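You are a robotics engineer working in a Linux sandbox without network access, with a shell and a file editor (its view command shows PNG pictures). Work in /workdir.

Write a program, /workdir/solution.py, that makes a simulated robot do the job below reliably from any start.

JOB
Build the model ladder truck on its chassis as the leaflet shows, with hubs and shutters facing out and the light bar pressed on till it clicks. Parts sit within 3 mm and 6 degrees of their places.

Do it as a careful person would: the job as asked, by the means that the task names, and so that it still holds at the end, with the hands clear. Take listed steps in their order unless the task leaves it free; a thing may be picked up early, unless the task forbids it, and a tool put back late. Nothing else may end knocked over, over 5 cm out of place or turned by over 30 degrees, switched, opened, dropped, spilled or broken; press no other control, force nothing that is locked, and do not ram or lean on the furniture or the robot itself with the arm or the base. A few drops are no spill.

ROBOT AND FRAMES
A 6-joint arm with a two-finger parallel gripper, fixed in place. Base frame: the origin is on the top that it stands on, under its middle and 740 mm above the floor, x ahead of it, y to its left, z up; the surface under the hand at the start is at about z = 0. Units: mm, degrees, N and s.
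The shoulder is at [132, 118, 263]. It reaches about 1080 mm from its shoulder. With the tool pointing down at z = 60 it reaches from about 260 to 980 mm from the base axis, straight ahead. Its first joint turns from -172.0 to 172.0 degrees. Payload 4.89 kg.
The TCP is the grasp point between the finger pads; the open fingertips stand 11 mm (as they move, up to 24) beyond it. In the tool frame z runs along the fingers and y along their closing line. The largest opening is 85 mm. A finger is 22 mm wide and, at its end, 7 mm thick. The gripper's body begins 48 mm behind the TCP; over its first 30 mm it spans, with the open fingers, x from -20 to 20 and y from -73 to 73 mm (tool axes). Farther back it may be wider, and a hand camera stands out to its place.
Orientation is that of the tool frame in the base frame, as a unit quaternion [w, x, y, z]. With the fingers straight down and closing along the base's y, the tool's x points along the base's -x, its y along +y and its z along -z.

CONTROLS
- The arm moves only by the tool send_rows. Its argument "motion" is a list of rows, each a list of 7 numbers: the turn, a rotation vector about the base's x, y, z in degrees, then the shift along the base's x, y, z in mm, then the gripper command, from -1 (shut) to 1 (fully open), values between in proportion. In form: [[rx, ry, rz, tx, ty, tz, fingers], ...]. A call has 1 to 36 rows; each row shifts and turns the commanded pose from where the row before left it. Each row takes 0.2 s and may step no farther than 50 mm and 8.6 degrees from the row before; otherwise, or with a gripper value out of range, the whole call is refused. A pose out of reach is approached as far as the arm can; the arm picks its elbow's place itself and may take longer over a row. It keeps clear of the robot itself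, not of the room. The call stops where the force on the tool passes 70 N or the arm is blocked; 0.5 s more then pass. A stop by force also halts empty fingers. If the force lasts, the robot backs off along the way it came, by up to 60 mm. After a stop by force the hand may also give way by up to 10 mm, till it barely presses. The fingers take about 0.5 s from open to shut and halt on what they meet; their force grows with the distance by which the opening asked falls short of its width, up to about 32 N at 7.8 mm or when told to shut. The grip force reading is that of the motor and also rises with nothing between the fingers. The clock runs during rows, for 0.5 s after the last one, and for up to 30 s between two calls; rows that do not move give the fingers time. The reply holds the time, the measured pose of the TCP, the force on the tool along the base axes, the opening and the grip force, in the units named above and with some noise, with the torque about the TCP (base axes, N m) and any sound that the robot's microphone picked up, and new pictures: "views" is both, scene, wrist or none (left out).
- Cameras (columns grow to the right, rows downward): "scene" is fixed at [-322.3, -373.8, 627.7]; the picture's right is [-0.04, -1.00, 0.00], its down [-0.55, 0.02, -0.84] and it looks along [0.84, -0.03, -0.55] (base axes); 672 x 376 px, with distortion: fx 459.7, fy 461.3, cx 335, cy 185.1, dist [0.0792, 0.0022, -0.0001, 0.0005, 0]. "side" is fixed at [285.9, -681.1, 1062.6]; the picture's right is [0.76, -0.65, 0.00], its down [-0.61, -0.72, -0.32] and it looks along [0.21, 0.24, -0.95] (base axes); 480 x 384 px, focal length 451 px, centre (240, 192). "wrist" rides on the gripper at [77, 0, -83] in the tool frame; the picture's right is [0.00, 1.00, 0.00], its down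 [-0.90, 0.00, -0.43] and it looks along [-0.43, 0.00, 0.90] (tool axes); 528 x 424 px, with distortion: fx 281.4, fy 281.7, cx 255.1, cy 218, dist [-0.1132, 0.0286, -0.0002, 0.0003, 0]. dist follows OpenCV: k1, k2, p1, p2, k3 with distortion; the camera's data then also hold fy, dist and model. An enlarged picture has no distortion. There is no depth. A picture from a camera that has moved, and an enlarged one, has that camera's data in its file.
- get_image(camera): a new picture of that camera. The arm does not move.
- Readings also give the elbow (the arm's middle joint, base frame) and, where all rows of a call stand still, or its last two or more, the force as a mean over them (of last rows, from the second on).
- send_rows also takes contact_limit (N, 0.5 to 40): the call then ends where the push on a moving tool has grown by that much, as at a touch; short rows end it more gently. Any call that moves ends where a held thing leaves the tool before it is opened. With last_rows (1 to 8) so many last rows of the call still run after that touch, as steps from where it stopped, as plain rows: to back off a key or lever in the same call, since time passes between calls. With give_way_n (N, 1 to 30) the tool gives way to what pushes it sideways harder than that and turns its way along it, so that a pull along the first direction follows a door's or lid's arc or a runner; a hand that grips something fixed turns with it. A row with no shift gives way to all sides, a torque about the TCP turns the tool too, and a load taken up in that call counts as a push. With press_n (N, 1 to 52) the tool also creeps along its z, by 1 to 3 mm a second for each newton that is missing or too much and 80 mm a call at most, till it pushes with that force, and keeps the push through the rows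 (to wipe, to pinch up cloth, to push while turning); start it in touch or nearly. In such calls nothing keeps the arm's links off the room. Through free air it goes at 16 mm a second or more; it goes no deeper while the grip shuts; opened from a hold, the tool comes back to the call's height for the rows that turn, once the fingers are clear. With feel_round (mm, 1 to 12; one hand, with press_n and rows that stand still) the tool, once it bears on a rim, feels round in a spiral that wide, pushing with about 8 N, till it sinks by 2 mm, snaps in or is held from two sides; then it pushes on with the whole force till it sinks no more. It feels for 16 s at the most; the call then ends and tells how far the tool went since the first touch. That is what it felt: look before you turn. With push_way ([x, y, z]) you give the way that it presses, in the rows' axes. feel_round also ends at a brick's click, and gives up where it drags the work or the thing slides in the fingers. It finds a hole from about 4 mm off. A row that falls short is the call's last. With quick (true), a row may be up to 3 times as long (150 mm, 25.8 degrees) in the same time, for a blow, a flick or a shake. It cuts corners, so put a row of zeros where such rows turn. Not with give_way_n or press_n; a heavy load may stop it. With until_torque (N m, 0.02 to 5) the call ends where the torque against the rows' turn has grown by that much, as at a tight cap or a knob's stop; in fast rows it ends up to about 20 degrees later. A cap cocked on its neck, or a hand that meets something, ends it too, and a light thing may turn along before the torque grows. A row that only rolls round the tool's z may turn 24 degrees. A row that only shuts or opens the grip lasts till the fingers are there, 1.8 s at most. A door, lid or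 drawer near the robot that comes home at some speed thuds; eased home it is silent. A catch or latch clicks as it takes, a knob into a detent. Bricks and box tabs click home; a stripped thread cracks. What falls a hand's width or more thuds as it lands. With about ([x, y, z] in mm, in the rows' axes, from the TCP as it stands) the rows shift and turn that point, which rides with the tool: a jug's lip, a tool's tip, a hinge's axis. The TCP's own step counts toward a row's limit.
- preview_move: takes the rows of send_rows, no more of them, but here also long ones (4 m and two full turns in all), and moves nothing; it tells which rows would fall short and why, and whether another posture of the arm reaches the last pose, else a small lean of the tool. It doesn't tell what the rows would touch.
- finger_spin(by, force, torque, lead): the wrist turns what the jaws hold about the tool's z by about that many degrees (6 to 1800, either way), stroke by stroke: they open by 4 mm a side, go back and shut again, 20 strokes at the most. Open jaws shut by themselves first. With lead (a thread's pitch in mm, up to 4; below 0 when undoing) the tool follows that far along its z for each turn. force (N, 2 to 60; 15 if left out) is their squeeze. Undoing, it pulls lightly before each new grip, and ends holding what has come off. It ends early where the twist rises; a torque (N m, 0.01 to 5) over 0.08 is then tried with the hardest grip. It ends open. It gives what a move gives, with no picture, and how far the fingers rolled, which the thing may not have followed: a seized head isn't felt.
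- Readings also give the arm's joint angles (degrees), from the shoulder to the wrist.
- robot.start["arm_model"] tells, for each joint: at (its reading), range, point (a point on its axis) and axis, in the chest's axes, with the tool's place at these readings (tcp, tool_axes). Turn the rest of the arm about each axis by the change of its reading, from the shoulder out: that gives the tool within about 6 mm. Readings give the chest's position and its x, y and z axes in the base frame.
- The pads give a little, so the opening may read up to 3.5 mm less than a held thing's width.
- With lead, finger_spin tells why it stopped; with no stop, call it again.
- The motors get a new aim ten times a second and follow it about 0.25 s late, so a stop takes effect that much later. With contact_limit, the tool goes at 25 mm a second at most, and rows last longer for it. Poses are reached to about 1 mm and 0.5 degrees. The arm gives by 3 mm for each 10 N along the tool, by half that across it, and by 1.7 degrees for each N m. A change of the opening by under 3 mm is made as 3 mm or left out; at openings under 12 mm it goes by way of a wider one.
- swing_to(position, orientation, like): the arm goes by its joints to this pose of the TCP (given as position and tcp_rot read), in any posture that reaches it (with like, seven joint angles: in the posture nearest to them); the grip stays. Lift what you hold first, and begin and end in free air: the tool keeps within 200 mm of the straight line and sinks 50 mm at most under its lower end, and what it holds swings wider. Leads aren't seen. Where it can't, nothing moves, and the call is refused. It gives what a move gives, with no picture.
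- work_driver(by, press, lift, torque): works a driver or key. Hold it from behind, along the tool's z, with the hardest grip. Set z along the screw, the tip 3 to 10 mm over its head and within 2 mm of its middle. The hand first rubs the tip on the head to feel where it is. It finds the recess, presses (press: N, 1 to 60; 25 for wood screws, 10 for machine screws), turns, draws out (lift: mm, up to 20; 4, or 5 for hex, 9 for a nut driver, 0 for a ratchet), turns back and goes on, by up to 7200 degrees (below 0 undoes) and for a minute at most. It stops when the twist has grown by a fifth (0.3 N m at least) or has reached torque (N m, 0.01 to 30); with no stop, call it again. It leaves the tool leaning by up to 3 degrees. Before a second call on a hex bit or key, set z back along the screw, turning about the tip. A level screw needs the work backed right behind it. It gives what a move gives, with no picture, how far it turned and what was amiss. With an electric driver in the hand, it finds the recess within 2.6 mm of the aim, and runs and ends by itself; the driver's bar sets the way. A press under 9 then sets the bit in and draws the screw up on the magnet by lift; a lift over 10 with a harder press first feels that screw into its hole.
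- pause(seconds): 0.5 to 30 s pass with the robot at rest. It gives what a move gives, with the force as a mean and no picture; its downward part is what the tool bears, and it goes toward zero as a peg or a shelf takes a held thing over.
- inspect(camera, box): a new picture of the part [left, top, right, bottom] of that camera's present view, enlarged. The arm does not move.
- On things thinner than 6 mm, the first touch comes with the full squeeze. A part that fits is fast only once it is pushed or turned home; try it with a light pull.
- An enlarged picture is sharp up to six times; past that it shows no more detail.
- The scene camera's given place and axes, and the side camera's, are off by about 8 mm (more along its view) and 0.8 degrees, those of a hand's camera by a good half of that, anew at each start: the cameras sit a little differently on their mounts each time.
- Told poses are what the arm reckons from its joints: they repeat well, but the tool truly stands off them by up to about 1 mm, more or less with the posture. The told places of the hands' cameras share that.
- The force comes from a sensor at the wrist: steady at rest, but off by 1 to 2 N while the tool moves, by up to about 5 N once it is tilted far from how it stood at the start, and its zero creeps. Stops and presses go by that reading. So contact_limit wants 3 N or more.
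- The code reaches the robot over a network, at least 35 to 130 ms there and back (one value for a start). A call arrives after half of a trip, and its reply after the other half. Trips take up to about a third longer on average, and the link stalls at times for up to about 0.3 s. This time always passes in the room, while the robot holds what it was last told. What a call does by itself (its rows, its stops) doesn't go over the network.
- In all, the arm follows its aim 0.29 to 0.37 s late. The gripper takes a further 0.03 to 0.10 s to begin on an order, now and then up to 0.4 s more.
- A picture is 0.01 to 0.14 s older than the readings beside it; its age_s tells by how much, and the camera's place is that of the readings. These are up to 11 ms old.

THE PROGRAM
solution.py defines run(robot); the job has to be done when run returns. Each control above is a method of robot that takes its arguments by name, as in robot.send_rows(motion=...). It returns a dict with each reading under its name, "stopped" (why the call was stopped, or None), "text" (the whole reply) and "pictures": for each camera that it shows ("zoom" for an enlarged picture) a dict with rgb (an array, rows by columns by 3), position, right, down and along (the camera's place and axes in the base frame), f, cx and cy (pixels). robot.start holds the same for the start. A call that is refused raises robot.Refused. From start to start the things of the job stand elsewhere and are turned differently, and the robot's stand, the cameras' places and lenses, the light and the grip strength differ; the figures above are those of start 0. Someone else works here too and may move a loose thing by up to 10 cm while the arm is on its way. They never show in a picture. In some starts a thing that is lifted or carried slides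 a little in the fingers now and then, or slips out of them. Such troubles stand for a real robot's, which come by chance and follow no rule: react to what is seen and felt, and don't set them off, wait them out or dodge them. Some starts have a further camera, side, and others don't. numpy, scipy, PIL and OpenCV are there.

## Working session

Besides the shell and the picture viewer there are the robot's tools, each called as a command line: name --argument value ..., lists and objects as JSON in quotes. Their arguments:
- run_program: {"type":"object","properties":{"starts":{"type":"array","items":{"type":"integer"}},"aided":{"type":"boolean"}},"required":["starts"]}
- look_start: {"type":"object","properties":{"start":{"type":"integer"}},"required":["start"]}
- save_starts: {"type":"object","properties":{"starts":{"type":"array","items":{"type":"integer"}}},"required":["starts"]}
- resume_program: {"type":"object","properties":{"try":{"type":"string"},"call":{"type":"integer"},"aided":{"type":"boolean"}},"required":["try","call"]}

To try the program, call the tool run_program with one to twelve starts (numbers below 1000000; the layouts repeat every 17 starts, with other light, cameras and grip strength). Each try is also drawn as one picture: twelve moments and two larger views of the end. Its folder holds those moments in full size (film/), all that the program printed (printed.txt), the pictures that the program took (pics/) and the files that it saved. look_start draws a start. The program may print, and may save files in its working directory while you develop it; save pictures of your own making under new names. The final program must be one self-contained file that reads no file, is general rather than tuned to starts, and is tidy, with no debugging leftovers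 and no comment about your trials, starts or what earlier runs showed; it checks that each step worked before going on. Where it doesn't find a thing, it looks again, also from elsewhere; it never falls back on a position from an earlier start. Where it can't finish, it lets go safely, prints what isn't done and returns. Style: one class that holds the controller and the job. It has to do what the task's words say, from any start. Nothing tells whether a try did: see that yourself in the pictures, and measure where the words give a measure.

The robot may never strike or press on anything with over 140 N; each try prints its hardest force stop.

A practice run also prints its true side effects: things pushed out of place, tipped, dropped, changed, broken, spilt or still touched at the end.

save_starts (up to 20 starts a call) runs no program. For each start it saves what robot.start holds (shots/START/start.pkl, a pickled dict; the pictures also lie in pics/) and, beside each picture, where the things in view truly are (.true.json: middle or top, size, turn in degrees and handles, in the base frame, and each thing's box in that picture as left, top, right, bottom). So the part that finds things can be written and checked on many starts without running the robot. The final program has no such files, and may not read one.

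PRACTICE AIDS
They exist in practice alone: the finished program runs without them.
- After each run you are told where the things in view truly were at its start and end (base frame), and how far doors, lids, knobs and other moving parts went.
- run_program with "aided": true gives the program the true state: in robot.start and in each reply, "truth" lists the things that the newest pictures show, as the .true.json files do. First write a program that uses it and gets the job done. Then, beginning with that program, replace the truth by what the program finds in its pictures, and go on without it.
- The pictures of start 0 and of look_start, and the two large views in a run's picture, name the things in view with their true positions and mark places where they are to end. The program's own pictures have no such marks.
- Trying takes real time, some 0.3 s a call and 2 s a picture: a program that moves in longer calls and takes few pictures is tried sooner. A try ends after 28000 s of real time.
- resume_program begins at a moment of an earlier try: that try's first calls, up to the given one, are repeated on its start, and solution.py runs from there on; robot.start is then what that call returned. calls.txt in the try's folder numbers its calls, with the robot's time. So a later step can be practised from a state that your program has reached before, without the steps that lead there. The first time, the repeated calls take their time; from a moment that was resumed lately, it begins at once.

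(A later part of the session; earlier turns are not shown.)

```bash
cd /workdir && cat dev/detect.py dev/fit.py
```

```text
from fit import *


# ---------------------------------------------------------------- finding parts

CELL, LEVEL, DIRECTIONS = 2.0, 3.0, 8
GROUND_LEVELS, PART_LEVELS = 44, 30


def ramp(value, low, high):
    return np.clip((value - low) / (high - low), 0, 1)


def colour_likeness(rgb):
    """How well each pixel passes for each of the kit's colours."""
    r, g, b = np.moveaxis(np.log(rgb.astype(np.float32) + 6), -1, 0)
    redder, bluer, value = r - g, b - g, rgb.max(-1).astype(np.float32)
    red = ramp(redder + bluer, 0.08, 0.3) * ramp(redder, 0.1, 0.3)
    blue = ramp(bluer - redder, 0.4, 0.6)
    warm = ramp(-bluer, 0.17, 0.33) * ramp(redder, -0.12, 0) * (1 - red)
    green = ramp(-redder - bluer, 0.12, 0.28) * (1 - warm)
    plain = np.clip(1 - red - blue - warm - green, 0, 1)
    likeness = {BLACK: np.maximum(plain * ramp(value, 160, 85), green * ramp(value, 50, 30)),
                SILVER: plain * ramp(value, 60, 150), WHITE: plain * ramp(value, 70, 170),
                RED: red, BLUE: blue, YELLOW: warm, TAN: warm, GREY: plain * ramp(value, 260, 200),
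                CHROME: ramp(value, 65, 115)}
    return np.stack([likeness[k] for k in range(COLOURS)], -1)


def colour_agreement(views, model, T, others=()):
    """The share of the model's visible surface that has its colour in the views, and a weight for that surface."""
    agreeing = area = 0.0
    for view in views:
        eye, size = view.camera[:3, 3], scale(view, apply(T, model.middle))
        corners = project(view, apply(T, model.corners))[0]
        low, high = np.maximum(corners.min(0), 1), np.minimum(corners.max(0), view.size - 2)
        pitch = max(1, round(np.sqrt(np.prod(np.sort(model.high - model.low)[1:])) * size / 26))
        low = np.ceil(low / pitch) * pitch
        if np.any(high <= low):
            continue
        pixels = np.mgrid[low[0]:high[0]:pitch, low[1]:high[1]:pitch].reshape(2, -1).T
        rays = sight(view, pixels)
        distance, face = cast(model, T, eye, rays)
        shows = distance < cast_all([*view.blockers, *others], eye, rays)
        if not shows.any():
            continue
        colour, upward = model.colour[face[shows]], model.normals[face[shows]] @ T[2, :3]
        likeness = colour_likeness(sample(view.rgb, pixels[shows]))
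        own = likeness[np.arange(len(colour)), colour]
        mirrors = np.isin(colour, (SILVER, WHITE)) & (upward < 0.7)
        own = np.where(mirrors, np.maximum(own, 0.7 * (1 - likeness[:, RED]) * (1 - likeness[:, BLUE])), own)
        agreeing, area = agreeing + own.sum() * pitch ** 2 / size, area + len(own) * pitch ** 2 / size
    return agreeing / max(area, 1e-6), area


def plan_layer(views, origin, cells):
    """Colours and edge directions of what lies in one level plane, averaged over the views."""
    total = np.zeros((cells[1], cells[0], COLOURS + DIRECTIONS), np.float32)
    count = np.full(total.shape[:2], 0.3, np.float32)
    angles = np.arange(DIRECTIONS, dtype=np.float32) * np.float32(2 * np.pi / DIRECTIONS)
    for view in views:
        corners = on_level(view, np.array([(0, 0), (1, 0), (0, 1), (1, 1)]) * view.size, origin[2, 3])
        corners = apply(inverse(origin), corners)[:, :2] / CELL
        low, high = np.maximum(corners.min(0), 0).astype(int), np.minimum(corners.max(0), cells).astype(int)
        if np.any(high - low < 4):
            continue
        grid = np.mgrid[low[0]:high[0], low[1]:high[1], :1][..., 0].T * CELL
        pixels = project(view, apply(origin, grid))[0].astype(np.float32)
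        if not hasattr(view, "soft"):
            view.soft = cv2.GaussianBlur(view.rgb, (0, 0), 0.35 * CELL * scale(view, apply(origin, grid.mean((0, 1)))))
        rgb = cv2.remap(view.soft, pixels, None, cv2.INTER_LINEAR, borderMode=cv2.BORDER_REPLICATE)
        tone = np.sqrt(rgb.astype(np.float32) + 8) * 16
        gx, gy = (cv2.Sobel(tone, -1, dx, 1 - dx, scale=1 / 8) for dx in (1, 0))
        along, cross, power = (np.sum(t, 2, keepdims=True) for t in (gx * gx - gy * gy, 2 * gx * gy, gx * gx + gy * gy))
        edges = np.maximum(along * np.cos(angles) + cross * np.sin(angles), 0) / (power + 14.0 ** 2)
        seen = inside(view, pixels, 3)
        window = np.s_[low[1]:high[1], low[0]:high[0]]
        total[window] += np.concatenate([colour_likeness(rgb), edges ** 2], 2) * seen[..., None]
        count[window] += seen
    return np.moveaxis(total * (255 / count[..., None]), 2, 0).astype(np.uint8)


def make_plan(views, frame, low, high, supports):
    """A stack of level plans over a rectangle of the frame; 'supports' are the boxes that things can lie on."""
    margin = 160.0
    origin = frame @ pose((*np.subtract(low, margin), -MAT_SIZE[2]))
    cells = ((np.subtract(high, low) + 2 * margin) / CELL).astype(int)
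    first = int(margin / CELL)
    spots = np.mgrid[first:cells[0] - first:2, first:cells[1] - first:2].reshape(2, -1).T
    points = apply(origin, np.c_[spots * CELL, np.zeros(len(spots))])
    heights = np.zeros((2, len(spots)))
    for support, (height, rim) in itertools.product(supports, zip(heights, (-15, 25))):
        over = np.all(np.abs((points - support[0]) @ support[2:4].T) < support[1, :2] + rim, 1)
        height[over] = np.maximum(height[over], support[0, 2] + support[1, 2] - origin[2, 3])
    either = heights[0] != heights[1]
    ground = np.round(np.r_[heights[0], heights[1, either]] / LEVEL).astype(int)
    levels = GROUND_LEVELS + PART_LEVELS
    return Record(views=views, frame=frame, origin=origin, cells=cells, spots=np.vstack([spots, spots[either]]),
                  ground=ground, filled=np.zeros(levels, bool),
                  layers=np.zeros((levels, COLOURS + DIRECTIONS, cells[1], cells[0]), np.uint8))


def resting(model, face):
    """The model's pose when it lies on a level plane, turned by 'face', with its middle over the origin."""
    middle = face @ model.middle
    return pose((-middle[0], -middle[1], -(model.corners @ face[2]).min()), face)


def settled(part, T, height):
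    """T as the part comes to rest on a level plane, rolling downhill from how it stands."""
    spokes, up = part.model.middle - part.model.corners, T[2, :3]
    steps = 0.03 * np.vstack([np.zeros(3), directions(300)])
    for _ in range(80):
        options = unit(up + steps)
        up = options[(spokes @ options.T).max(0).argmin()]
    face = max(FACES, key=lambda f: f[2] @ up)[2]
    level = nudged(T, np.r_[turn_between(T[:3, :3] @ (face if face @ up > 0.995 else up), -DOWNWARD), 0, 0, 0])
    level = shifted(level, apply(T, part.model.middle) - apply(level, part.model.middle))
    return raised(level, height - apply(level, part.model.corners)[:, 2].min())


def laid_flat(part, T, height):
    """T set squarely down on the level plane that it nearly lies on, or None."""
    level = settled(part, T, height)
    rise = apply(T, part.model.middle)[2] - apply(level, part.model.middle)[2]
    squarely = np.abs(level[2, :3]).max() > 0.9999
    return level if squarely and abs(rise) < 1.5 and apart(T, level)[1] < 70 / part.model.radius + 1 else None


def top_pattern(model, T):
    """Points to test for a model seen from above: on its surface, just beside it and on its edges."""
    eye, random = np.array([0.0, 0.0, 4000.0]), np.random.default_rng(0)
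    xy = np.arange(-model.radius - 8, model.radius + 8, 1.0)
    grid = np.stack([*np.meshgrid(xy, xy), np.zeros((len(xy),) * 2)], -1)
    rays = unit(grid.reshape(-1, 3) - eye)
    distance, face = (a.reshape(grid.shape[:2]) for a in cast(model, T, eye, rays))
    grid[..., 2] = np.where(face >= 0, eye[2] + np.minimum(distance, 1e5) * rays[:, 2].reshape(face.shape), 0)
    away, nearest = ndimage.distance_transform_edt(face < 0, return_indices=True)
    grid[..., 2], colour = grid[..., 2][tuple(nearest)], model.colour[face[tuple(nearest)]]
    share = np.where(face >= 0, np.bincount(colour[face >= 0])[colour] ** -0.5, 0).ravel()
    on = random.choice(share.size, 70, p=share / share.sum())
    beside = random.choice(np.flatnonzero((away > 2.5) & (away < 6)), 40)
    above = Record(camera=pose(eye, np.diag([1.0, -1.0, -1.0])), f=16000.0, centre=np.full(2, 800.0),
                   size=np.full(2, 1600), blockers=[])
    edges = visible_edges(above, model, T, 3)
    on_edge = random.choice(len(edges.local), 140)
    grid, colour = grid.reshape(-1, 3), colour.ravel()
    wire = apply(T, wireframe(model))
    wire = wire[np.argsort(wire[:, 2])]
    under = wire[np.unique(np.round(wire[:, :2] / max(4.0, model.radius / 7)), axis=0, return_index=True)[1]]
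    return Record(pose=T, under=under, points=np.vstack([grid[on], grid[beside], apply(T, edges.local[on_edge])]),
                  colour=np.r_[colour[on], colour[beside]], normal=-heading(edges.normal[on_edge].T),
                  weight=np.r_[np.full(70, 0.45 / 70), np.full(40, -0.25 / 40), np.full(140, 0.8 / 140)] / 255)


def pattern_scores(plan, pattern, spots, ground, yaw, stride):
    """How well a pattern, thinned out by 'stride', agrees with the plan at each spot."""
    direction = np.round((pattern.normal + yaw) * DIRECTIONS / 180).astype(int) % DIRECTIONS
    channel = np.r_[pattern.colour, COLOURS + direction][::stride]
    x, y, z = np.round(pattern.points[::stride] @ turn("z", yaw).T / [CELL, CELL, LEVEL]).astype(int).T
    z = np.minimum(z, PART_LEVELS - 1)
    for level in np.unique(np.unique(ground)[:, None] + np.unique(z)):
        if not plan.filled[level]:
            plan.layers[level] = plan_layer(plan.views, raised(plan.origin, level * LEVEL), plan.cells)
            plan.filled[level] = True
    a, b, c, _ = plan.layers.strides
    index = (ground * a + spots[:, 1] * c + spots[:, 0])[:, None] + (z * a + channel * b + y * c + x)
    return plan.layers.ravel().take(index, mode="clip").astype(np.float32) @ pattern.weight[::stride].astype(np.float32)


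def yaw_step(model):
    return np.clip(np.degrees(5.0 / model.radius), 3.0, 10.0)


def refined(plan, pattern, spot, ground, yaws):
    """The best score of a pattern close to a spot, and its pose there."""
    spots = spot + np.mgrid[-3:4, -3:4].reshape(2, -1).T
    scores = np.array([pattern_scores(plan, pattern, spots, np.full(len(spots), ground), yaw, 1) for yaw in yaws])
    i, j = np.unravel_index(scores.argmax(), scores.shape)
    return scores[i, j], plan.origin @ pose((*spots[j] * CELL, ground * LEVEL), turn("z", yaws[i])) @ pattern.pose


def search_upright(plan, part, known, count):
    """The likeliest poses of a part that stands upright, outside the known pieces."""
    model = part.model
    pattern, step = top_pattern(model, resting(model, np.eye(3))), yaw_step(model)
    yaws = np.arange(0, 360, step)
    coarse = np.array([pattern_scores(plan, pattern, plan.spots, plan.ground, yaw, 2) for yaw in yaws])
    best, found, kept = coarse.max(0), [], []
    middles = apply(plan.origin, np.c_[plan.spots * CELL, plan.ground * LEVEL + apply(pattern.pose, model.middle)[2]])
    for block in (b for p in known for b in moved(p.pose, p.kind.bulk)):
        best[np.all(np.abs((middles - block[0]) @ block[2:].T) < block[1] + 4, 1)] = -1
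    for _ in range(8 * count):
        k = best.argmax()
        best[(np.abs(plan.spots - plan.spots[k]).max(1) <= 3) & (plan.ground == plan.ground[k])] = -1
        turns = yaws[coarse[:, k].argmax()] + np.add.outer(np.arange(4) * 90, np.arange(-3, 4) * step / 3).ravel()
        found.append(refined(plan, pattern, plan.spots[k], plan.ground[k], turns))
    for _, place in sorted(found, key=lambda entry: -entry[0]):
        if all(np.linalg.norm(apply(place, model.middle) - apply(other, model.middle)) > 8 for other in kept):
            kept.append(place)
    return kept[:count]


def relief_of(plan, known):
    """The height of the mat and the known pieces over the plan's cells: as it is, and with its rims worn off."""
    solids = [apply(inverse(plan.origin) @ p.pose, s.corners) for p in known for s in p.kind.model.solids]
    solids.append(apply(inverse(plan.origin) @ plan.frame, box(*MAT_SIZE[:2] / 2, (-MAT_SIZE[2], 0), 0).corners))
    relief = np.zeros(plan.cells[::-1], np.float32)
    for corners in sorted(solids, key=lambda c: c[:, 2].max()):
        outline = cv2.convexHull(np.round(corners[:, :2] / CELL).astype(np.int32))
        cv2.fillConvexPoly(relief, outline, float(corners[:, 2].max()))
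    return relief, cv2.erode(relief, np.ones((5, 5)))


def fallen_scores(plan, pattern, spots, reliefs, step):
    """For each spot, the best score of a pattern that is lowered on to the reliefs, with its ground and yaw."""
    best = np.full((3, len(spots)), -1.0)
    for yaw, relief in itertools.product(np.arange(0, 360, step), reliefs):
        x, y, _ = np.round(pattern.under @ turn("z", yaw).T / CELL).astype(int).T
        heights = relief.ravel().take((spots @ [1, plan.cells[0]])[:, None] + y * plan.cells[0] + x, mode="clip")
        ground = np.round((heights - pattern.under[:, 2]).max(1) / LEVEL).astype(int).clip(0, GROUND_LEVELS - 1)
        score = pattern_scores(plan, pattern, spots, ground, yaw, 2)
        best = np.where(score > best[0], [score, ground, np.full(len(spots), yaw)], best)
    return best


def search_fallen(plan, part, known, count):
    """The likeliest poses of a part that may lie any way up, on or against the known pieces."""
    model, step, reliefs = part.model, yaw_step(part.model), relief_of(plan, known)
    slanted = [cv2.Rodrigues(turn_between(up, -DOWNWARD))[0] for up in directions(170)]
    faces = [R for R in distinct([*part.faces, *slanted], part.alike) if np.ptp(model.corners @ R[2]) < 125]
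    patterns = [top_pattern(model, resting(model, R)) for R in faces]
    spots = np.unique(plan.spots, axis=0)
    promise = np.max([fallen_scores(plan, p, spots, reliefs[1:], 1.5 * step)[0] for p in patterns[:len(part.faces)]], 0)
    promise_map = np.zeros(plan.cells, np.float32)
    promise_map[tuple(spots.T)] = promise
    spots = spots[np.argsort(-cv2.dilate(promise_map, np.ones((5, 5)))[tuple(spots.T)] - 0.3 * promise)[:350]]
    found, kept = [], []
    for rank, pattern in enumerate(patterns):
        score, ground, yaw = fallen_scores(plan, pattern, spots, reliefs, step)
        for _ in range(3):
            k = score.argmax()
            value, place = refined(plan, pattern, spots[k], int(ground[k]), yaw[k] + np.arange(-2, 3) * step / 2.5)
            found.append((value + 0.05 * (rank < len(part.faces)), place))
            score[np.abs(spots - spots[k]).max(1) < 8] = -1
    for _, place in sorted(found, key=lambda entry: -entry[0]):
        middle = apply(place, model.middle)
        if sum(np.linalg.norm(middle - apply(other, model.middle)) < 15 for other in kept) < count / 3:
            kept.append(place)
    return kept[:count]


def alike_apart(part, A, B, distance, angle):
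    """Whether two poses of a part differ, in whichever of its alike turns."""
    middle = pose(part.model.middle)
    return all(exceeds(A @ middle, B @ T @ middle, distance, angle) for T in part.alike)


def appraise(views, model, T, doubt, tolerances, others=(), expected=None):
    """Fit the model and rate it by its edges and colours; 'evidence' serves to compare poses."""
    result = fit(views, model, T, doubt, tolerances, others, expected)
    result.colour, area = colour_agreement(views, model, result.pose, others)
    result.rating = result.support * result.colour
    result.evidence = result.count * (result.support - 0.4) - area * (1 - result.colour) / 20
    return result


def best_variant(views, part, variants, first, doubt, tolerances, others=()):
    """The best of a fitted pose and the poses that it is easily mistaken for; 'lead' is by how much."""
    results = [first] + [appraise(views, part.model, first.pose @ T, doubt, tolerances, others) for T in variants]
    best = max(results, key=lambda r: r.evidence)
    rivals = [r.evidence for r in results if alike_apart(part, r.pose, best.pose, 4, 20)]
    best.lead = best.evidence - max(rivals, default=-np.inf)
    return best


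def jolts(model):
    """Small motions of a model, by some millimetres at its rim, from which to begin a fit afresh."""
    size = model.high - model.low
    turning = np.minimum(10 / np.sqrt(size @ size - size ** 2), 0.45)
    steps = np.random.default_rng(0).normal(size=(30, 6)) * np.r_[turning, 4, 4, 4]
    return [nudged(pose(model.middle), step) @ pose(-model.middle) for step in steps]


def views_of(views, point, count):
    """The views that show a point nearest to their middle."""
    off = [np.abs(project(v, point)[0] / v.size - 0.5).max() for v in views]
    return [views[k] for k in np.argsort(off)[:count] if off[k] < 0.55]


def detect(plan, part, known, barred, fallen):
    """Rated poses of a part in the plan, the best first, that keep out of the known pieces and barred boxes."""
    filled = [p for p in known if not fallen or p.name != "cab shell"]
    taken = np.concatenate([barred, *[moved(p.pose, p.kind.bulk) for p in filled]])
    others, results = [(p.kind.model, p.pose) for p in known], []
    doubt = spread(12, 10, 5, 6) if fallen else spread(4, 4, 4, 3)
    tolerances = (4, 2.5, 1.5, 1.0, 0.8) if fallen else (2.5, 1.5, 0.8)
    for T in search_fallen(plan, part, known, 45) if fallen else search_upright(plan, part, known, 5):
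        views = views_of(plan.views, apply(T, part.model.middle), 5 if fallen else 4)
        result = appraise(views, part.model, T, doubt, tolerances, others)
        if result.support > 0.5 and not fallen:
            result = best_variant(views, part, part.mistakes, result, doubt, tolerances, others)
        if clearance(moved(result.pose, part.bulk), taken) > (-6.8 if fallen else -3):
            results.append(result)
    kept = []
    for result in sorted(results, key=lambda r: -r.rating):
        if all(alike_apart(part, result.pose, other.pose, 5, 20) for other in kept):
            kept.append(result)
    return kept


def on_level(view, pixels, height):
    """Where the rays through pixels meet a level plane."""
    rays, eye = sight(view, pixels), view.camera[:3, 3]
    return eye + rays * ((height - eye[2]) / np.minimum(rays[..., 2:], -1e-3))


def is_green(rgb):
    r, g, b = np.moveaxis(rgb.astype(np.float32) + 5, -1, 0)
    return (g * g > 1.22 * r * b) & (g > np.maximum(r, b))


def find_mat(views, height, cell):
    """Pose of the green mat's top, with x along its length, or None."""
    count = int(3000 / cell)
    plan = np.zeros((count, count), np.uint8)
    for view in views:
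        green = cv2.morphologyEx(is_green(cv2.GaussianBlur(view.rgb, (0, 0), 1)).astype(np.uint8),
                                 cv2.MORPH_OPEN, np.ones((3, 3)))
        points = on_level(view, np.argwhere(green)[:, ::-1], height)[:, :2]
        cells = (points[np.linalg.norm(points, axis=1) < 1400] / cell + count / 2).astype(int)
        plan[cells[:, 1], cells[:, 0]] = 1
    plan = cv2.morphologyEx(plan, cv2.MORPH_CLOSE, np.ones((3, 3)))
    plan = cv2.morphologyEx(plan, cv2.MORPH_OPEN, np.ones((3, 3)))
    labels = cv2.connectedComponents(cv2.dilate(plan, np.ones((int(120 / cell),) * 2)))[1] * plan
    if not labels.any():
        return None
    cells = np.argwhere(labels == np.bincount(labels[labels > 0]).argmax())[:, ::-1]
    middle, size, angle = cv2.minAreaRect(((cells + 0.5 - count / 2) * cell).astype(np.float32))
    angle += 90 * (size[1] > size[0])
    angle += 180 * (abs(wrapped(angle - heading(middle))) > 90)
    return pose((*middle, height), turn("z", angle))
from arm import *


def spread(tilt, yaw, across, height):
    """How far a pose may be off: degrees about and millimetres along the horizontal and the vertical."""
    return np.r_[np.radians([tilt, tilt, yaw]), across, across, height]


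def scale(view, point):
    """Pixels per millimetre at a point."""
    return view.f / max(project(view, point)[1], 20.0)


def matches_for(views, model, T, tolerance, others):
    found = []
    for view in views:
        pixels = max(0.7, tolerance * scale(view, apply(T, model.middle)))
        match = match_edges(view, model, T, int(2.5 * pixels + 2), 6, others)
        match.tolerance, match.floor = pixels, max(pixels, 0.5 * scale(view, apply(T, model.middle)))
        if len(match.local):
            found.append(match)
    return found


def fit(views, model, T, doubt, tolerances, others=(), expected=None):
    """Move the model from T onto the edges in the views; 'doubt' is the spread about the expected pose."""
    expected = T if expected is None else expected
    for tolerance in tolerances:
        matches = matches_for(views, model, T, tolerance, others)
        for _ in range(4):
            H, b = np.diag(doubt ** -2.0), difference(expected, T) / doubt ** 2
            for match in matches:
                points = apply(T, match.local)
                error, weight, gradient = edge_errors(match, points, match.tolerance)
                J = np.c_[np.cross(points - T[:3, 3], gradient), gradient]
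                weight = weight / (4 * match.floor ** 2)
                H, b = H + J.T @ (J * weight[:, None]), b + J.T @ (weight * error)
            T = nudged(T, np.linalg.solve(H, b))
    weights = np.concatenate([[]] + [edge_errors(m, apply(T, m.local), m.tolerance)[1] for m in matches])
    return Record(pose=squared(T), count=len(weights), support=weights.sum() / (len(weights) + 5))


def rough_mounts(anchors, views, model, T):
    """Guesses at the camera's place on its mount, the likeliest first, each with the model's pose that keeps to the
    anchor views; the other views are taken from round the model."""
    T, guesses = fit(anchors, model, T, spread(0.1, 2, 6, 10), (4, 2.5, 1.5)).pose, []
    for shift in itertools.product(range(-15, 16, 5), range(-15, 16, 5), range(-20, 21, 10)):
        for view in views:
            view.camera = view.told @ pose(shift)
        place = shifted(T, anchors[0].told[:3, :3] @ shift)
        support = fit(views, model, place, spread(0.01, 0.01, 0.01, 0.01), [3.0]).support
        guesses.append(Record(mount=pose(shift), pose=place, support=support))
    return sorted(guesses, key=lambda guess: -guess.support)


def calibrate(stations, model, T, mount):
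    """The camera's true place on its mount, and the model's pose, from groups of views taken round it."""
    wobble = np.zeros((len(stations), 6))
    doubt = np.r_[spread(0.3, 5, 20, 10), spread(0.6, 0.6, 5, 6), np.tile(spread(0.03, 0.03, 0.3, 0.3), len(stations))]
    first = T
    for view in sum(stations, []):
        view.camera = view.told @ mount
    for tolerance in (6, 4, 3, 2, 1.4, 1, 0.7, 0.5, 0.35):
        groups = [matches_for(views, model, T, tolerance, ()) for views in stations]
        for _ in range(3):
            H = np.diag(doubt ** -2.0)
            b = -np.r_[difference(T, first), difference(mount, np.eye(4)), wobble.ravel()] / doubt ** 2
            for k, matches in enumerate(groups):
                for match in matches:
                    points, camera = apply(T, match.local), match.view.camera
                    error, weight, gradient = edge_errors(match, points, match.tolerance)
                    own = -np.c_[np.cross(points - camera[:3, 3], gradient), gradient]
                    J = np.zeros((len(error), len(doubt)))
                    J[:, :6] = np.c_[np.cross(points - T[:3, 3], gradient), gradient]
                    J[:, 6:12] = np.c_[own[:, :3] @ match.view.told[:3, :3], own[:, 3:] @ match.view.told[:3, :3]]
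                    J[:, 12 + 6 * k:18 + 6 * k] = own
                    weight = weight / (4 * match.tolerance ** 2)
                    H, b = H + J.T @ (J * weight[:, None]), b + J.T @ (weight * error)
            step = np.linalg.solve(H, b)
            T, mount, wobble = nudged(T, step[:6]), nudged(mount, step[6:12]), wobble + step[12:].reshape(-1, 6)
            for views, off in zip(stations, wobble):
                for view in views:
                    view.camera = nudged(view.told @ mount, off)
    return mount, squared(T)
```

```bash
cd /workdir && cat dev/grasp.py dev/motion.py
```

```text
from detect import *


# ---------------------------------------------------------------- choosing grips

PAD_WIDTH, PAD_LENGTH = 22.0, 37.0
STEEPEST_LEAN, REGRIP_COST = 52.0, 3.0
FINGER_PLAY = (7.0, 4.5, 2.5)


def grips_on(hold, middle):
    """Tool poses that pinch a pair of faces, each with a cost for small contact and a long lever."""
    closing, u, v = np.roll(np.eye(3), -hold.axis, 0)
    centre = hold.patch.mean(1)
    half = np.abs([u, v]) @ np.ptp(hold.patch, axis=1) / 2
    a, b = np.meshgrid(*[np.linspace(-h, h, int(4 * h) + 1)[1::2] for h in half])
    points = a.reshape(-1, 1) * u + b.reshape(-1, 1) * v
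    reach = tip_reach(np.ptp(hold.patch[hold.axis]))
    offsets = [k * s for s in (0, 3, 6, 9, 13, 20, 30, 40, 50, 60) for k in SIDES][1:]
    for angle, offset in itertools.product(np.radians(np.arange(0, 360, 10)), offsets):
        along = np.cos(angle) * u + np.sin(angle) * v
        aside = np.cross(closing, along)
        strip = points[np.abs(points @ aside - offset) < PAD_WIDTH / 2]
        if not len(strip):
            continue
        deep = strip @ along
        for depth in (3.5, 4.8, 6.2, 8, 10.5, 13, 16, 20, 25):
            tip = deep.min() - 0.5 + depth
            touched = strip[(deep < tip) & (deep > tip - PAD_LENGTH)]
            if len(touched) < min(60, 0.7 * len(points)) or tip > deep.max() + 5:
                continue
            lever = np.linalg.norm((centre + touched.mean(0) - middle) * [1, 1, 0.4])
            cost = 130 / max(len(touched), 20) + lever / 14 + abs(touched.mean(0) @ aside - offset) / 10
            for k in SIDES:
                yield pose(centre + offset * aside + (tip - reach) * along, np.c_[k * aside, k * closing, along]), cost


def grips_of(part):
    """All the ways to hold a kind of part in which the hand meets it only with its pads."""
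    if not hasattr(part, "grips"):
        columns = []
        for hold in part.holds:
            poses, cost = (np.array(c) for c in zip(*grips_on(hold, part.model.middle)))
            width = np.ptp(hold.patch[hold.axis])
            free = clearance(moved(poses, hand_bulk(width + 0.8, width + 0.8)), part.bulk, 1.0) > 0.3
            columns.append((poses[free], cost[free], np.full(free.sum(), width)))
        poses, cost, width = (np.concatenate(c) for c in zip(*columns))
        part.grips = Record(pose=poses, cost=cost, width=width)
    return part.grips


def hand_costs(tools, widths, site, plays, least):
    """Cost of standing the hand at each pose (inf where it does not fit) and the opening to use there."""
    lean = np.degrees(np.arccos(np.clip(-tools[:, 2, 2], -1, 1)))
    cost, opening = np.full(len(tools), np.inf), widths.copy()
    usable = np.flatnonzero(lean < STEEPEST_LEAN)
    usable = usable[reachable(tools[usable]) & reachable(raised(tools[usable], 55.0))]
    usable = usable[clearance(arm_bulk(tools[usable]), site.things, 10.0) > 8.0]
    for width in np.unique(widths[usable]):
        index = usable[widths[usable] == width]
        index = index[clearance(moved(tools[index], hand_bulk(width, width + 2 * plays[0])), site.ground, 1.0) > 0.7]
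        for rank, play in enumerate(plays):
            wide = min(width + 2 * play, FULL_OPENING)
            gap = clearance(moved(tools[index], hand_bulk(width, wide)), site.things, 8.0)
            crowding = np.where(gap > least, 2 / (np.maximum(gap, 0) + 0.6) + 0.5 * rank, np.inf)
            better = crowding < cost[index]
            cost[index[better]], opening[index[better]] = crowding[better], wide
            index = index[gap < 8.0]
    for tried in site.shunned:
        same = (np.abs(tools[:, :3, 1] @ tried[:3, 1]) > 0.95) & (tools[:, :3, 2] @ tried[:3, 2] > 0.99)
        cost += 1.5 * (same & (np.linalg.norm(tools[:, :3, 3] - tried[:3, 3], axis=1) < 8))
    return cost + (lean / 22) ** 2 + cramped(tools, site.refused), opening


def stand_costs(grips, wanted, places, *surroundings):
    """hand_costs for the wanted grips with the part at each of several places; shape (places, grips)."""
    cost, opening = np.full((2, len(places), len(grips.pose)), np.inf)
    index = np.flatnonzero(wanted)
    tools = (np.array(places)[:, None] @ grips.pose[index]).reshape(-1, 4, 4)
    found = hand_costs(tools, np.tile(grips.width[index], len(places)), *surroundings)
    cost[:, index], opening[:, index] = (f.reshape(len(places), -1) for f in found)
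    return cost, opening


def spare_places(part, face, site, near):
    """For each of twelve yaws, a roomy place on the mat where the part could lie on the given face."""
    mat = site.mat
    x, y = np.mgrid[-340:341:20, -120:121:20].reshape(2, -1)
    spots = np.array([mat @ pose((a, b, 0)) for a, b in zip(x, y)])
    spots = spots[np.abs(np.linalg.norm(spots[:, :3, 3] - BASE_AXIS, axis=1) - 580) < 260]
    detour = np.linalg.norm(spots[:, :3, 3] - near, axis=1)
    places = []
    for yaw in range(0, 360, 30):
        options = spots @ pose(rotation=turn("z", yaw)) @ resting(part.model, face)
        extent = np.ptp(part.model.corners @ (inverse(mat) @ options[0])[:2, :3].T, axis=0) / 2
        on_mat = np.all(np.abs(apply(inverse(mat), spots[:, :3, 3])[:, :2]) + extent < MAT_SIZE[:2] / 2 - 12, 1)
        gap = clearance(moved(options, part.bulk), site.things, 32.0)
        score = np.where(on_mat & (gap > 6), gap - detour / 40, -np.inf)
        if np.isfinite(score.max()):
            places.append(options[score.argmax()])
    return places


def releases(part, place):
    """Poses from which a part that is let go settles into a place, each with a cost."""
    corners, middle = apply(place, part.model.corners), apply(place, part.model.middle)
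    floor = corners[:, 2].min()
    options = [(place, 0.0), (raised(place, 4.0), 4.0)]
    for axis in (k * a for a in place[:3, :3].T if abs(a[2]) < 0.1 for k in SIDES):
        foot = np.max((corners[corners[:, 2] < floor + 2] - middle) @ np.cross(axis, [0, 0, 1]))
        tipping = np.degrees(np.arctan2(foot, middle[2] - floor))
        for angle in (a for a in (15, 30, 45, 60) if a < tipping - 9):
            tilted = about(axis, angle, point=middle)[0] @ place
            tilted = raised(tilted, floor - apply(tilted, part.model.corners)[:, 2].min())
            fall = apply(tilted, part.model.middle)[2] - middle[2]
            options += [(raised(tilted, drop), 3 + angle / 20 + fall / 3 + drop) for drop in (0.0, 3.0, 6.0)]
    return options


def release_costs(part, grips, spent, places, values, site, slack):
    """For each grip, what was spent on it plus the cost of letting go at a valued place, and the pose for that."""
    options = [(T, cost + value) for place, value in zip(places, values) for T, cost in releases(part, place)]
    least, best = np.full(len(spent), np.inf), np.zeros((len(spent), 4, 4))
    for T, price in sorted(options, key=lambda option: option[1]):
        wanted = spent + price < np.minimum(least, least.min() + slack)
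        if wanted.any():
            cost = spent + price + stand_costs(grips, wanted, [T], site, FINGER_PLAY[:1], 2.0)[0][0]
            best[cost < least], least = T, np.minimum(cost, least)
    return least, best


def place_values(part, grips, direct, places, site):
    """The cost of getting a part from each spare place to its seat, by further regrips if need be."""
    size, ups = part.model.high - part.model.low, np.array(places)[:, 2, :3]
    slender = np.array([size[k] / np.delete(size, k).min() for k in np.abs(ups).argmax(1)]) / 4
    at_spare = stand_costs(grips, np.ones(len(direct), bool), places, site, FINGER_PLAY[:1], 2.0)[0]
    regrip, onward = 0.5 * grips.cost + REGRIP_COST, direct
    for hop in range(3):
        values = slender + np.min(at_spare + onward, axis=1)
        onward = np.minimum(onward, regrip + np.min(at_spare + values[:, None], axis=0))
        if hop == 0 and ups[:, 2].min() < 0.9:
            k = values.argmin()
            onward = np.minimum(onward, release_costs(part, grips, regrip, [places[k]], [values[k]], site, np.inf)[0])
    return values


def plan_move(part, T, seat, site):
    """How to take a part lying at T, and where to: to its seat or, for a new grip, to a spare place."""
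    grips = grips_of(part)
    everything = np.ones(len(grips.pose), bool)
    seats = [raised(seat @ A, part.let_go) for A in part.alike]
    for least in (0.4, -0.6):
        direct = grips.cost + stand_costs(grips, everything, seats, site, [3.5], least)[0].min(0)
        if np.isfinite(direct.min()):
            break
    lying = np.array([T @ A for A in part.alike])
    at_start, opening = stand_costs(grips, everything, lying, site, FINGER_PLAY, 1.2)
    taking, turns = at_start.min(0), at_start.argmin(0)
    k = np.argmin(taking + direct)
    cost, spare = taking[k] + direct[k], None
    for faces, good_enough in ((FACES[:1], direct.min() + REGRIP_COST + 4), (part.faces, 25.0)):
        if cost > good_enough and np.isfinite(taking.min()):
            places = [P for face in faces for P in spare_places(part, face, site, T[:3, 3])]
            values = place_values(part, grips, direct, places, site) if places else []
            total, poses = release_costs(part, grips, taking + 0.5 * grips.cost + REGRIP_COST, places, values, site, -2)
            if total.min() < cost:
                k, cost, spare = total.argmin(), total.min(), poses[total.argmin()]
    if not np.isfinite(cost):
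        return None
    return Record(tool=lying[turns[k]] @ grips.pose[k], grip=grips.pose[k], width=grips.width[k],
                  span=grips.width[k], opening=opening[turns[k], k], spare=spare, square=True, cost=cost)


def squared_in_jaws(part, T, points, tool, tip):
    """The pose that the jaws turn a part to and its width there, or None unless they meet two holding faces."""
    local = apply(inverse(tool), points)
    pinched = local[(np.abs(local[:, 0]) < PAD_WIDTH / 2 - 1) & (local[:, 2] < tip - 3)]
    if not len(pinched):
        return None
    ends, held, options = pinched[pinched[:, 1].argsort()[[0, -1]]], inverse(tool) @ T, []
    for hold, A in itertools.product(part.holds, part.alike):
        axis = (held @ A)[:3, hold.axis]
        axis, width = axis * np.sign(axis[1]), np.ptp(hold.patch[hold.axis])
        if axis[1] > 0.6 and (ends[1] - ends[0]) @ axis > width - 1.5:
            options.append((axis, width))
    if not options:
        return None
    axis, width = max(options, key=lambda option: option[0][1])
    R = cv2.Rodrigues(turn_between(axis, np.array([0.0, 1.0, 0.0])))[0]
    turned = (pinched - pinched.mean(0)) @ R[1]
    middle = pinched.mean(0) * [1, 0, 1] - [0, (turned.min() + turned.max()) / 2, 0]
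    return Record(pose=tool @ pose(middle - R @ pinched.mean(0), R) @ held, width=width)


def rough_grips(model, T, points):
    """Tool poses from all sides that straddle a part near its middle, each with the width it spans and a cost."""
    size = model.high - model.low
    shifts = (0, 15, -15) if size.max() > 100 else (0,)
    leans, tilts = (0, 15, -15, 30, -30, 40, -40, 50, -50), (0, 10, -10, 20, -20, 30, -30)
    for yaw, lean, tilt, shift in itertools.product(range(0, 360, 10), leans, tilts, shifts):
        R = turn("z", yaw) @ turn("x", tilt) @ turn("y", lean) @ DOWN
        spot = apply(T, model.middle) + shift * T[:3, size.argmax()]
        if reachable(pose(spot - 30 * R[:, 2], R)):
            local = (points - spot) @ R
            strip = local[np.abs(local[:, 0]) < PAD_WIDTH / 2]
            surface = strip[np.abs(strip[:, 0]) < 3.5, 2].min(initial=0.0)
            for depth in (2.5, 5, 8, 12, 17, 23) if len(strip) > 20 else ():
                tip = max(surface, strip[:, 2].min()) + depth
                across = strip[strip[:, 2] < tip, 1]
                width = np.ceil(np.ptp(across) / 2) * 2
                if width < FULL_OPENING - 5 and tip < strip[:, 2].max() + 4:
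                    place = spot + R @ [0, (across.min() + across.max()) / 2, tip - tip_reach(width)]
                    yield pose(place, R), width, 18 / depth + abs(shift) / 15 + abs(tilt) / 8 + width / 10


def plan_snatch(part, T, site):
    """A rough grip on a part that offers no square one; the part may turn as the jaws shut."""
    points = apply(T, filling(part.model))
    options = list(rough_grips(part.model, T, points))
    if not options:
        return None
    tools, widths, price = (np.array(column) for column in zip(*options))
    cost, opening = hand_costs(tools, widths, site, FINGER_PLAY, 0.6)
    cost += price
    for k in np.argsort(cost)[:np.isfinite(cost).sum()]:
        turned = squared_in_jaws(part, T, points, tools[k], tip_reach(widths[k]))
        hand = moved(tools[k], hand_bulk(opening[k], opening[k]))
        if turned is not None and clearance(hand, moved(T, part.bulk), 1.0) > 0.5:
            return Record(tool=tools[k], grip=inverse(turned.pose) @ tools[k], width=turned.width, span=widths[k],
                          opening=opening[k], spare=None, square=False, cost=cost[k])
    return None


def plan_shove(part, T, site):
    """Where the shut fingers begin and end a level push that takes a part to where it can be gripped, or None."""
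    grips, middle, options = grips_of(part), apply(T, part.model.middle), []
    points, bulk = apply(T, filling(part.model)) - middle, moved(raised(T, 2.0), part.bulk)
    tight = min(0.0, clearance(bulk, site.things)) - 1.5
    for yaw, length in itertools.product(heading(T[:3, np.abs(T[2, :3]).argmin()]) + np.arange(0, 360, 15), (30, 60)):
        way = turn("z", yaw)[:, 0]
        local = points @ turn("z", yaw)
        strip = local[np.abs(local[:, 1]) < PAD_WIDTH / 2]
        rear = strip[strip[:, 0] < strip[:, 0].min() + 4]
        swept = moved(np.array([pose(way * s) for s in np.linspace(0, length, 7)]), bulk)
        off_mat = np.abs(apply(inverse(site.mat), middle + np.outer((0, length), way))[:, :2]) - MAT_SIZE[:2] / 2
        if clearance(swept, site.things).min() < tight or off_mat[1].max() > max(off_mat[0].max(), -25):
            continue
        for depth, roll in itertools.product((3.5, 6.0, 9.0), (0, 90, 180, 270)):
            behind = strip[:, 0].min() - (7.5 if roll % 180 else PAD_WIDTH / 2) - 4
            place = middle + way * behind + [0, 0, rear[:, 2].max() - depth + tip_reach(0)]
            start = pose(place, turn("z", yaw + roll) @ DOWN)
            tools = np.array([shifted(start, way * s) for s in np.linspace(0, length + 4, 5)])
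            cost = hand_costs(tools, np.zeros(len(tools)), site, [0.0], 1.0)[0].mean() + 12 / depth + length / 30
            options.append(Record(start=tools[0], end=tools[-1], pose=shifted(T, way * length), cost=cost))
    options = sorted((o for o in options if np.isfinite(o.cost)), key=lambda o: o.cost)[:60]
    for option in options:
        taking = stand_costs(grips, np.ones(len(grips.pose), bool), [option.pose], site, FINGER_PLAY, 1.2)[0]
        option.cost += min(30.0, np.min(taking + grips.cost))
    return min(options, key=lambda o: o.cost, default=None)
from grasp import *


# ---------------------------------------------------------------- the job

# Offsets (mm) across its way at which a part is tried on its seat, until it goes on.
PROBES = [(0, 0), (0, 0), (0.8, 0.8), (-0.8, -0.8), (0.8, -0.8), (-0.8, 0.8), (1.8, 0), (-1.8, 0)]

TROUBLES = (RuntimeError, ValueError)

# No loose part stands taller than this above the mat.
STRAY_HEIGHT = 44.0


def new_piece(name, T=None):
    """One thing of the kit; 'pose' is None while it is not known and 'step' is set once it is on the truck."""
    return Record(name=name, kind=KIT[name], pose=T, step=None, in_hand=None, gripped=None, taken_at=None,
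                  width=None, sure=False, fallen=False, clicked=False, last_seen=None, guesses=[])


def middle_of(piece):
    return apply(piece.pose, piece.kind.model.middle)


class TruckBuilder:
    """Drives the arm, keeps track of the parts and builds the truck."""

    def __init__(self, robot):
        self.robot = robot
        self.robot = Spy(robot)  # DEV
        self.note(robot.start)
        self.target = self.tool
        self.grip = float(min(1.0, 2 * self.opening / FULL_OPENING - 1))
        wrist = robot.start["pictures"]["wrist"]
        self.lens = Record(f=wrist["f"], centre=np.array([wrist["cx"], wrist["cy"]]), dist=wrist.get("dist", (0, 0)),
                           size=np.array(wrist["rgb"].shape[1::-1]))
        self.told_mount = inverse(self.tool) @ make_view(wrist).told
        self.mount_error = np.eye(4)
        self.mat = self.held = None
        self.refused, self.shunned, self.heard = [], [], ""
        self.room = np.zeros((0, 5, 3))
        self.chassis = new_piece("chassis")
        self.chassis.step = Record(place=np.eye(4))
        self.pieces = [self.chassis] + [new_piece(step.name) for step in STEPS]

    # ------------------------------------------------------------ moving

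    def note(self, reply):
        w, x, y, z = reply["tcp_rot"]
        self.tool = pose(reply["position"], Rotation.from_quat([x, y, z, w]).as_matrix())
        self.opening, self.force = reply["opening"], np.array(reply["ft_force"], float)
        return reply

    def rows(self, path):
        return [[*step, self.grip] for step in steps_along(path)]

    def follow(self, path, **options):
        """Send the tool through the poses; returns why it was stopped, if it was."""
        sabotage(self, path, options)  # DEV
        for first in range(0, len(path), 36):
            leg = [self.target, *path[first:first + 36]]
            try:
                reply = self.note(self.robot.send_rows(motion=self.rows(leg), **options))
            except self.robot.Refused as reason:
                raise RuntimeError(f"a move was refused: {reason}") from None
            stopped = reply["stopped"] or ("out of reach" if "out of reach" in reply["text"] else None)
            self.heard += "".join(line for line in reply["text"].splitlines() if line.startswith("heard"))
            self.track(leg, stopped, "contact_limit" in options)
            if self.held and "left the tool" in str(stopped):
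                raise RuntimeError(f"the {self.held.name} has slipped out of the fingers")
            if stopped:
                return stopped
        return None

    def track(self, leg, stopped, feeling):
        """Keep the commanded pose in step with the measured one, which wanders about it by a millimetre."""
        end, way = leg[-1], unit(leg[-1][:3, 3] - leg[0][:3, 3])
        if stopped and feeling:
            end = shifted(end, way * ((self.tool[:3, 3] - end[:3, 3]) @ way))
        afresh = (stopped and not feeling) or exceeds(leg[0], end, 25, 5) or exceeds(self.tool, end, 3, 2)
        self.target = squared(nudged(end, (1.0 if afresh else 0.6) * difference(self.tool, end)))

    def reaches(self, path):
        """Whether the arm can go through the poses without meeting the robot's body or its own limits."""
        path = [self.target, *path[::-1][::-(-len(path) // 36)][::-1]]
        try:
            return "would fall short" not in self.robot.preview_move(motion=self.rows(path))
        except self.robot.Refused:
            return False

    def glide(self, goal, step=30.0):
        """Go straight to the goal; it is an error not to get there."""
        self.arrive(self.follow(between(self.target, goal, step, 6.0)[1:]), goal)

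    def arrive(self, stopped, goal):
        distance, angle = apart(self.tool, goal)
        if stopped or distance > 6 or angle > 3:
            raise RuntimeError(f"the arm stopped {distance:.0f} mm short: {stopped or 'out of reach'}")

    def known(self, *leave_out):
        return [p for p in self.pieces if p.pose is not None and not any(p is q for q in (self.held, *leave_out))]

    def bodies(self, *leave_out):
        return [(p.kind.model, p.pose) for p in self.known(*leave_out)]

    def site(self, *leave_out):
        """What the hand has to keep clear of."""
        things = np.concatenate([self.room[2:], *[moved(p.pose, p.kind.bulk) for p in self.known(*leave_out)]])
        return Record(mat=self.mat, ground=self.room[:2], things=things, refused=self.refused, shunned=self.shunned)

    def obstacles(self, height):
        """All known things, and a layer over the table in which a part may lie unknown."""
        return np.concatenate([moved(self.mat, blocks((2000, 2000, (-200, height)))), self.site().things])

    def load(self):
        """The hand and what it holds, in the tool frame."""
        carried = [moved(self.held.in_hand, self.held.kind.bulk)] if self.held else []
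        return np.concatenate([hand_bulk(self.opening, self.opening), *carried])

    def route(self, start, goal, margin=14.0):
        """A path to the goal that rises as far as it must to clear everything."""
        line = between(start, goal, 12.0, 4.0)
        load, obstacles = self.load(), self.obstacles(STRAY_HEIGHT + 4 - margin)
        lift, todo = np.zeros(len(line)), np.arange(len(line))
        while len(todo) and lift.max() < 320:
            todo = todo[clearance(with_arm(raised(line[todo], lift[todo]), load), obstacles, margin) < margin]
            lift[todo] += 8.0
        index = np.arange(len(line))
        lift = np.max(lift - 8.0 * np.maximum(np.abs(index[:, None] - index) - 1, 0), axis=1)
        line = raised(line, lift)
        fine = [*between(start, line[0], 12.0, 4.0), *line, *between(line[-1], goal, 12.0, 4.0)]
        path, longest = [start], 26.0 if self.held else 40.0
        for here, ahead in zip(fine, fine[1:]):
            if exceeds(path[-1], ahead, longest, 8.2):
                path.append(here)
        return path[1:] + [goal]

    def way_to(self, goal):
        """A path that the arm can follow to the goal, directly or over the middle of the mat, or None."""
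        path = self.route(self.target, goal)
        if self.reaches(path):
            return path
        halfway = pose(self.mat[:3, 3] + [0, 0, 190], turn("z", heading(self.mat[:3, 3])) @ DOWN)
        path = self.route(self.target, halfway) + self.route(halfway, goal)
        return path if self.reaches(path) else None

    def travel(self, goal):
        """Go to the goal over everything in the way."""
        path = self.way_to(goal)
        if path is None:
            self.refused.append(goal)
            raise RuntimeError("the arm cannot get there")
        self.arrive(self.follow(path), goal)

    def set_opening(self, width):
        self.grip = float(np.clip(2 * width / FULL_OPENING - 1, -1, 1))
        self.follow([self.target] * 2)

    # ------------------------------------------------------------ looking

    def sighted(self, point, camera):
        """Pixel and depth of a point in the wrist camera's full picture."""
        q = apply(inverse(camera), point)
        xy = q[:2] / max(q[2], 1.0)
        k1, k2 = self.lens.dist[:2]
        square = min(xy @ xy, 1.5)
        return self.lens.centre + self.lens.f * xy * (1 + k1 * square + k2 * square ** 2), q[2]

    def photograph(self, point, radius):
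        """An enlarged wrist picture of the surroundings of a point."""
        size = self.lens.size
        pixel, depth = self.sighted(point, self.tool @ self.told_mount @ self.mount_error)
        half = size / 2 * np.clip(2 * radius * self.lens.f / max(depth, 50.0) / size[1], 1 / 6, 1)
        middle = np.clip(pixel, half, size - half)
        frame = np.round([*middle - half, *middle + half]).astype(int).tolist()
        view = make_view(self.robot.inspect(camera="wrist", box=frame)["pictures"]["zoom"])
        view.tool = pose(self.tool[:3, 3], view.told[:3, :3] @ self.told_mount[:3, :3].T)
        view.told = view.tool @ self.told_mount
        view.camera = view.told @ self.mount_error
        DEBUG.tools[DEBUG.calls] = view.tool; pickle.dump((DEBUG.tools, self.told_mount, self.mount_error), open("tools.pkl", "wb"))  # DEV
        view.blockers = [(finger_shape(self.opening), view.tool)]
        return view

    def standpoint(self, point, yaw, slant, distance):
        """The tool pose from which the camera sees a point at a slant from the vertical, clear of the fingers."""
        def looking(angle):
            return turn("z", yaw) @ [np.sin(np.radians(angle)), 0, -np.cos(np.radians(angle))]
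        along, right = looking(slant + 17), turn("z", yaw)[:, 1]
        camera = pose(point - distance * looking(slant), np.c_[right, np.cross(along, right), along])
        return camera @ inverse(self.told_mount @ self.mount_error)

    def go_look(self, point, yaw, slant, distance, unlike=(), hiders=()):
        """Take the camera to the free standpoint nearest to the one asked for; returns whether there was one."""
        choices = list(itertools.product(range(-180, 180, 15), (0, 15, 30, 45, -15, -30), (1, 1.25, 1.6, 2.1)))
        choices = [(dy, ds, k) for dy, ds, k in choices if 0 <= slant + ds <= 62]
        poses = np.array([self.standpoint(point, yaw + dy, slant + ds, distance * k) for dy, ds, k in choices])
        eyes = (poses @ self.told_mount)[:, :3, 3]
        cost = np.array([abs(dy) / 40 + abs(ds) / 20 + 3 * (k - 1) for dy, ds, k in choices])
        for view in unlike:
            angle = np.degrees(np.arccos(np.clip(unit(eyes - point) @ unit(view.camera[:3, 3] - point), -1, 1)))
            cost += np.maximum(35 - angle, 0) / 5
        cost += 20 * (cast_all(hiders, point, unit(eyes - point)) < np.inf)
        cost[~reachable(poses, 12.0)] = np.inf
        load, obstacles, refused = self.load(), self.obstacles(STRAY_HEIGHT - 20), []
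        for k in np.argsort(cost + cramped(poses, ()))[:np.isfinite(cost).sum()]:
            if np.isfinite(cramped(poses[k], refused)) and clearance(with_arm(poses[k], load), obstacles, 25.0) >= 25.0:
                path = self.way_to(poses[k])
                if path is not None:
                    self.arrive(self.follow(path), poses[k])
                    return True
                refused.append(poses[k])
        return False
```

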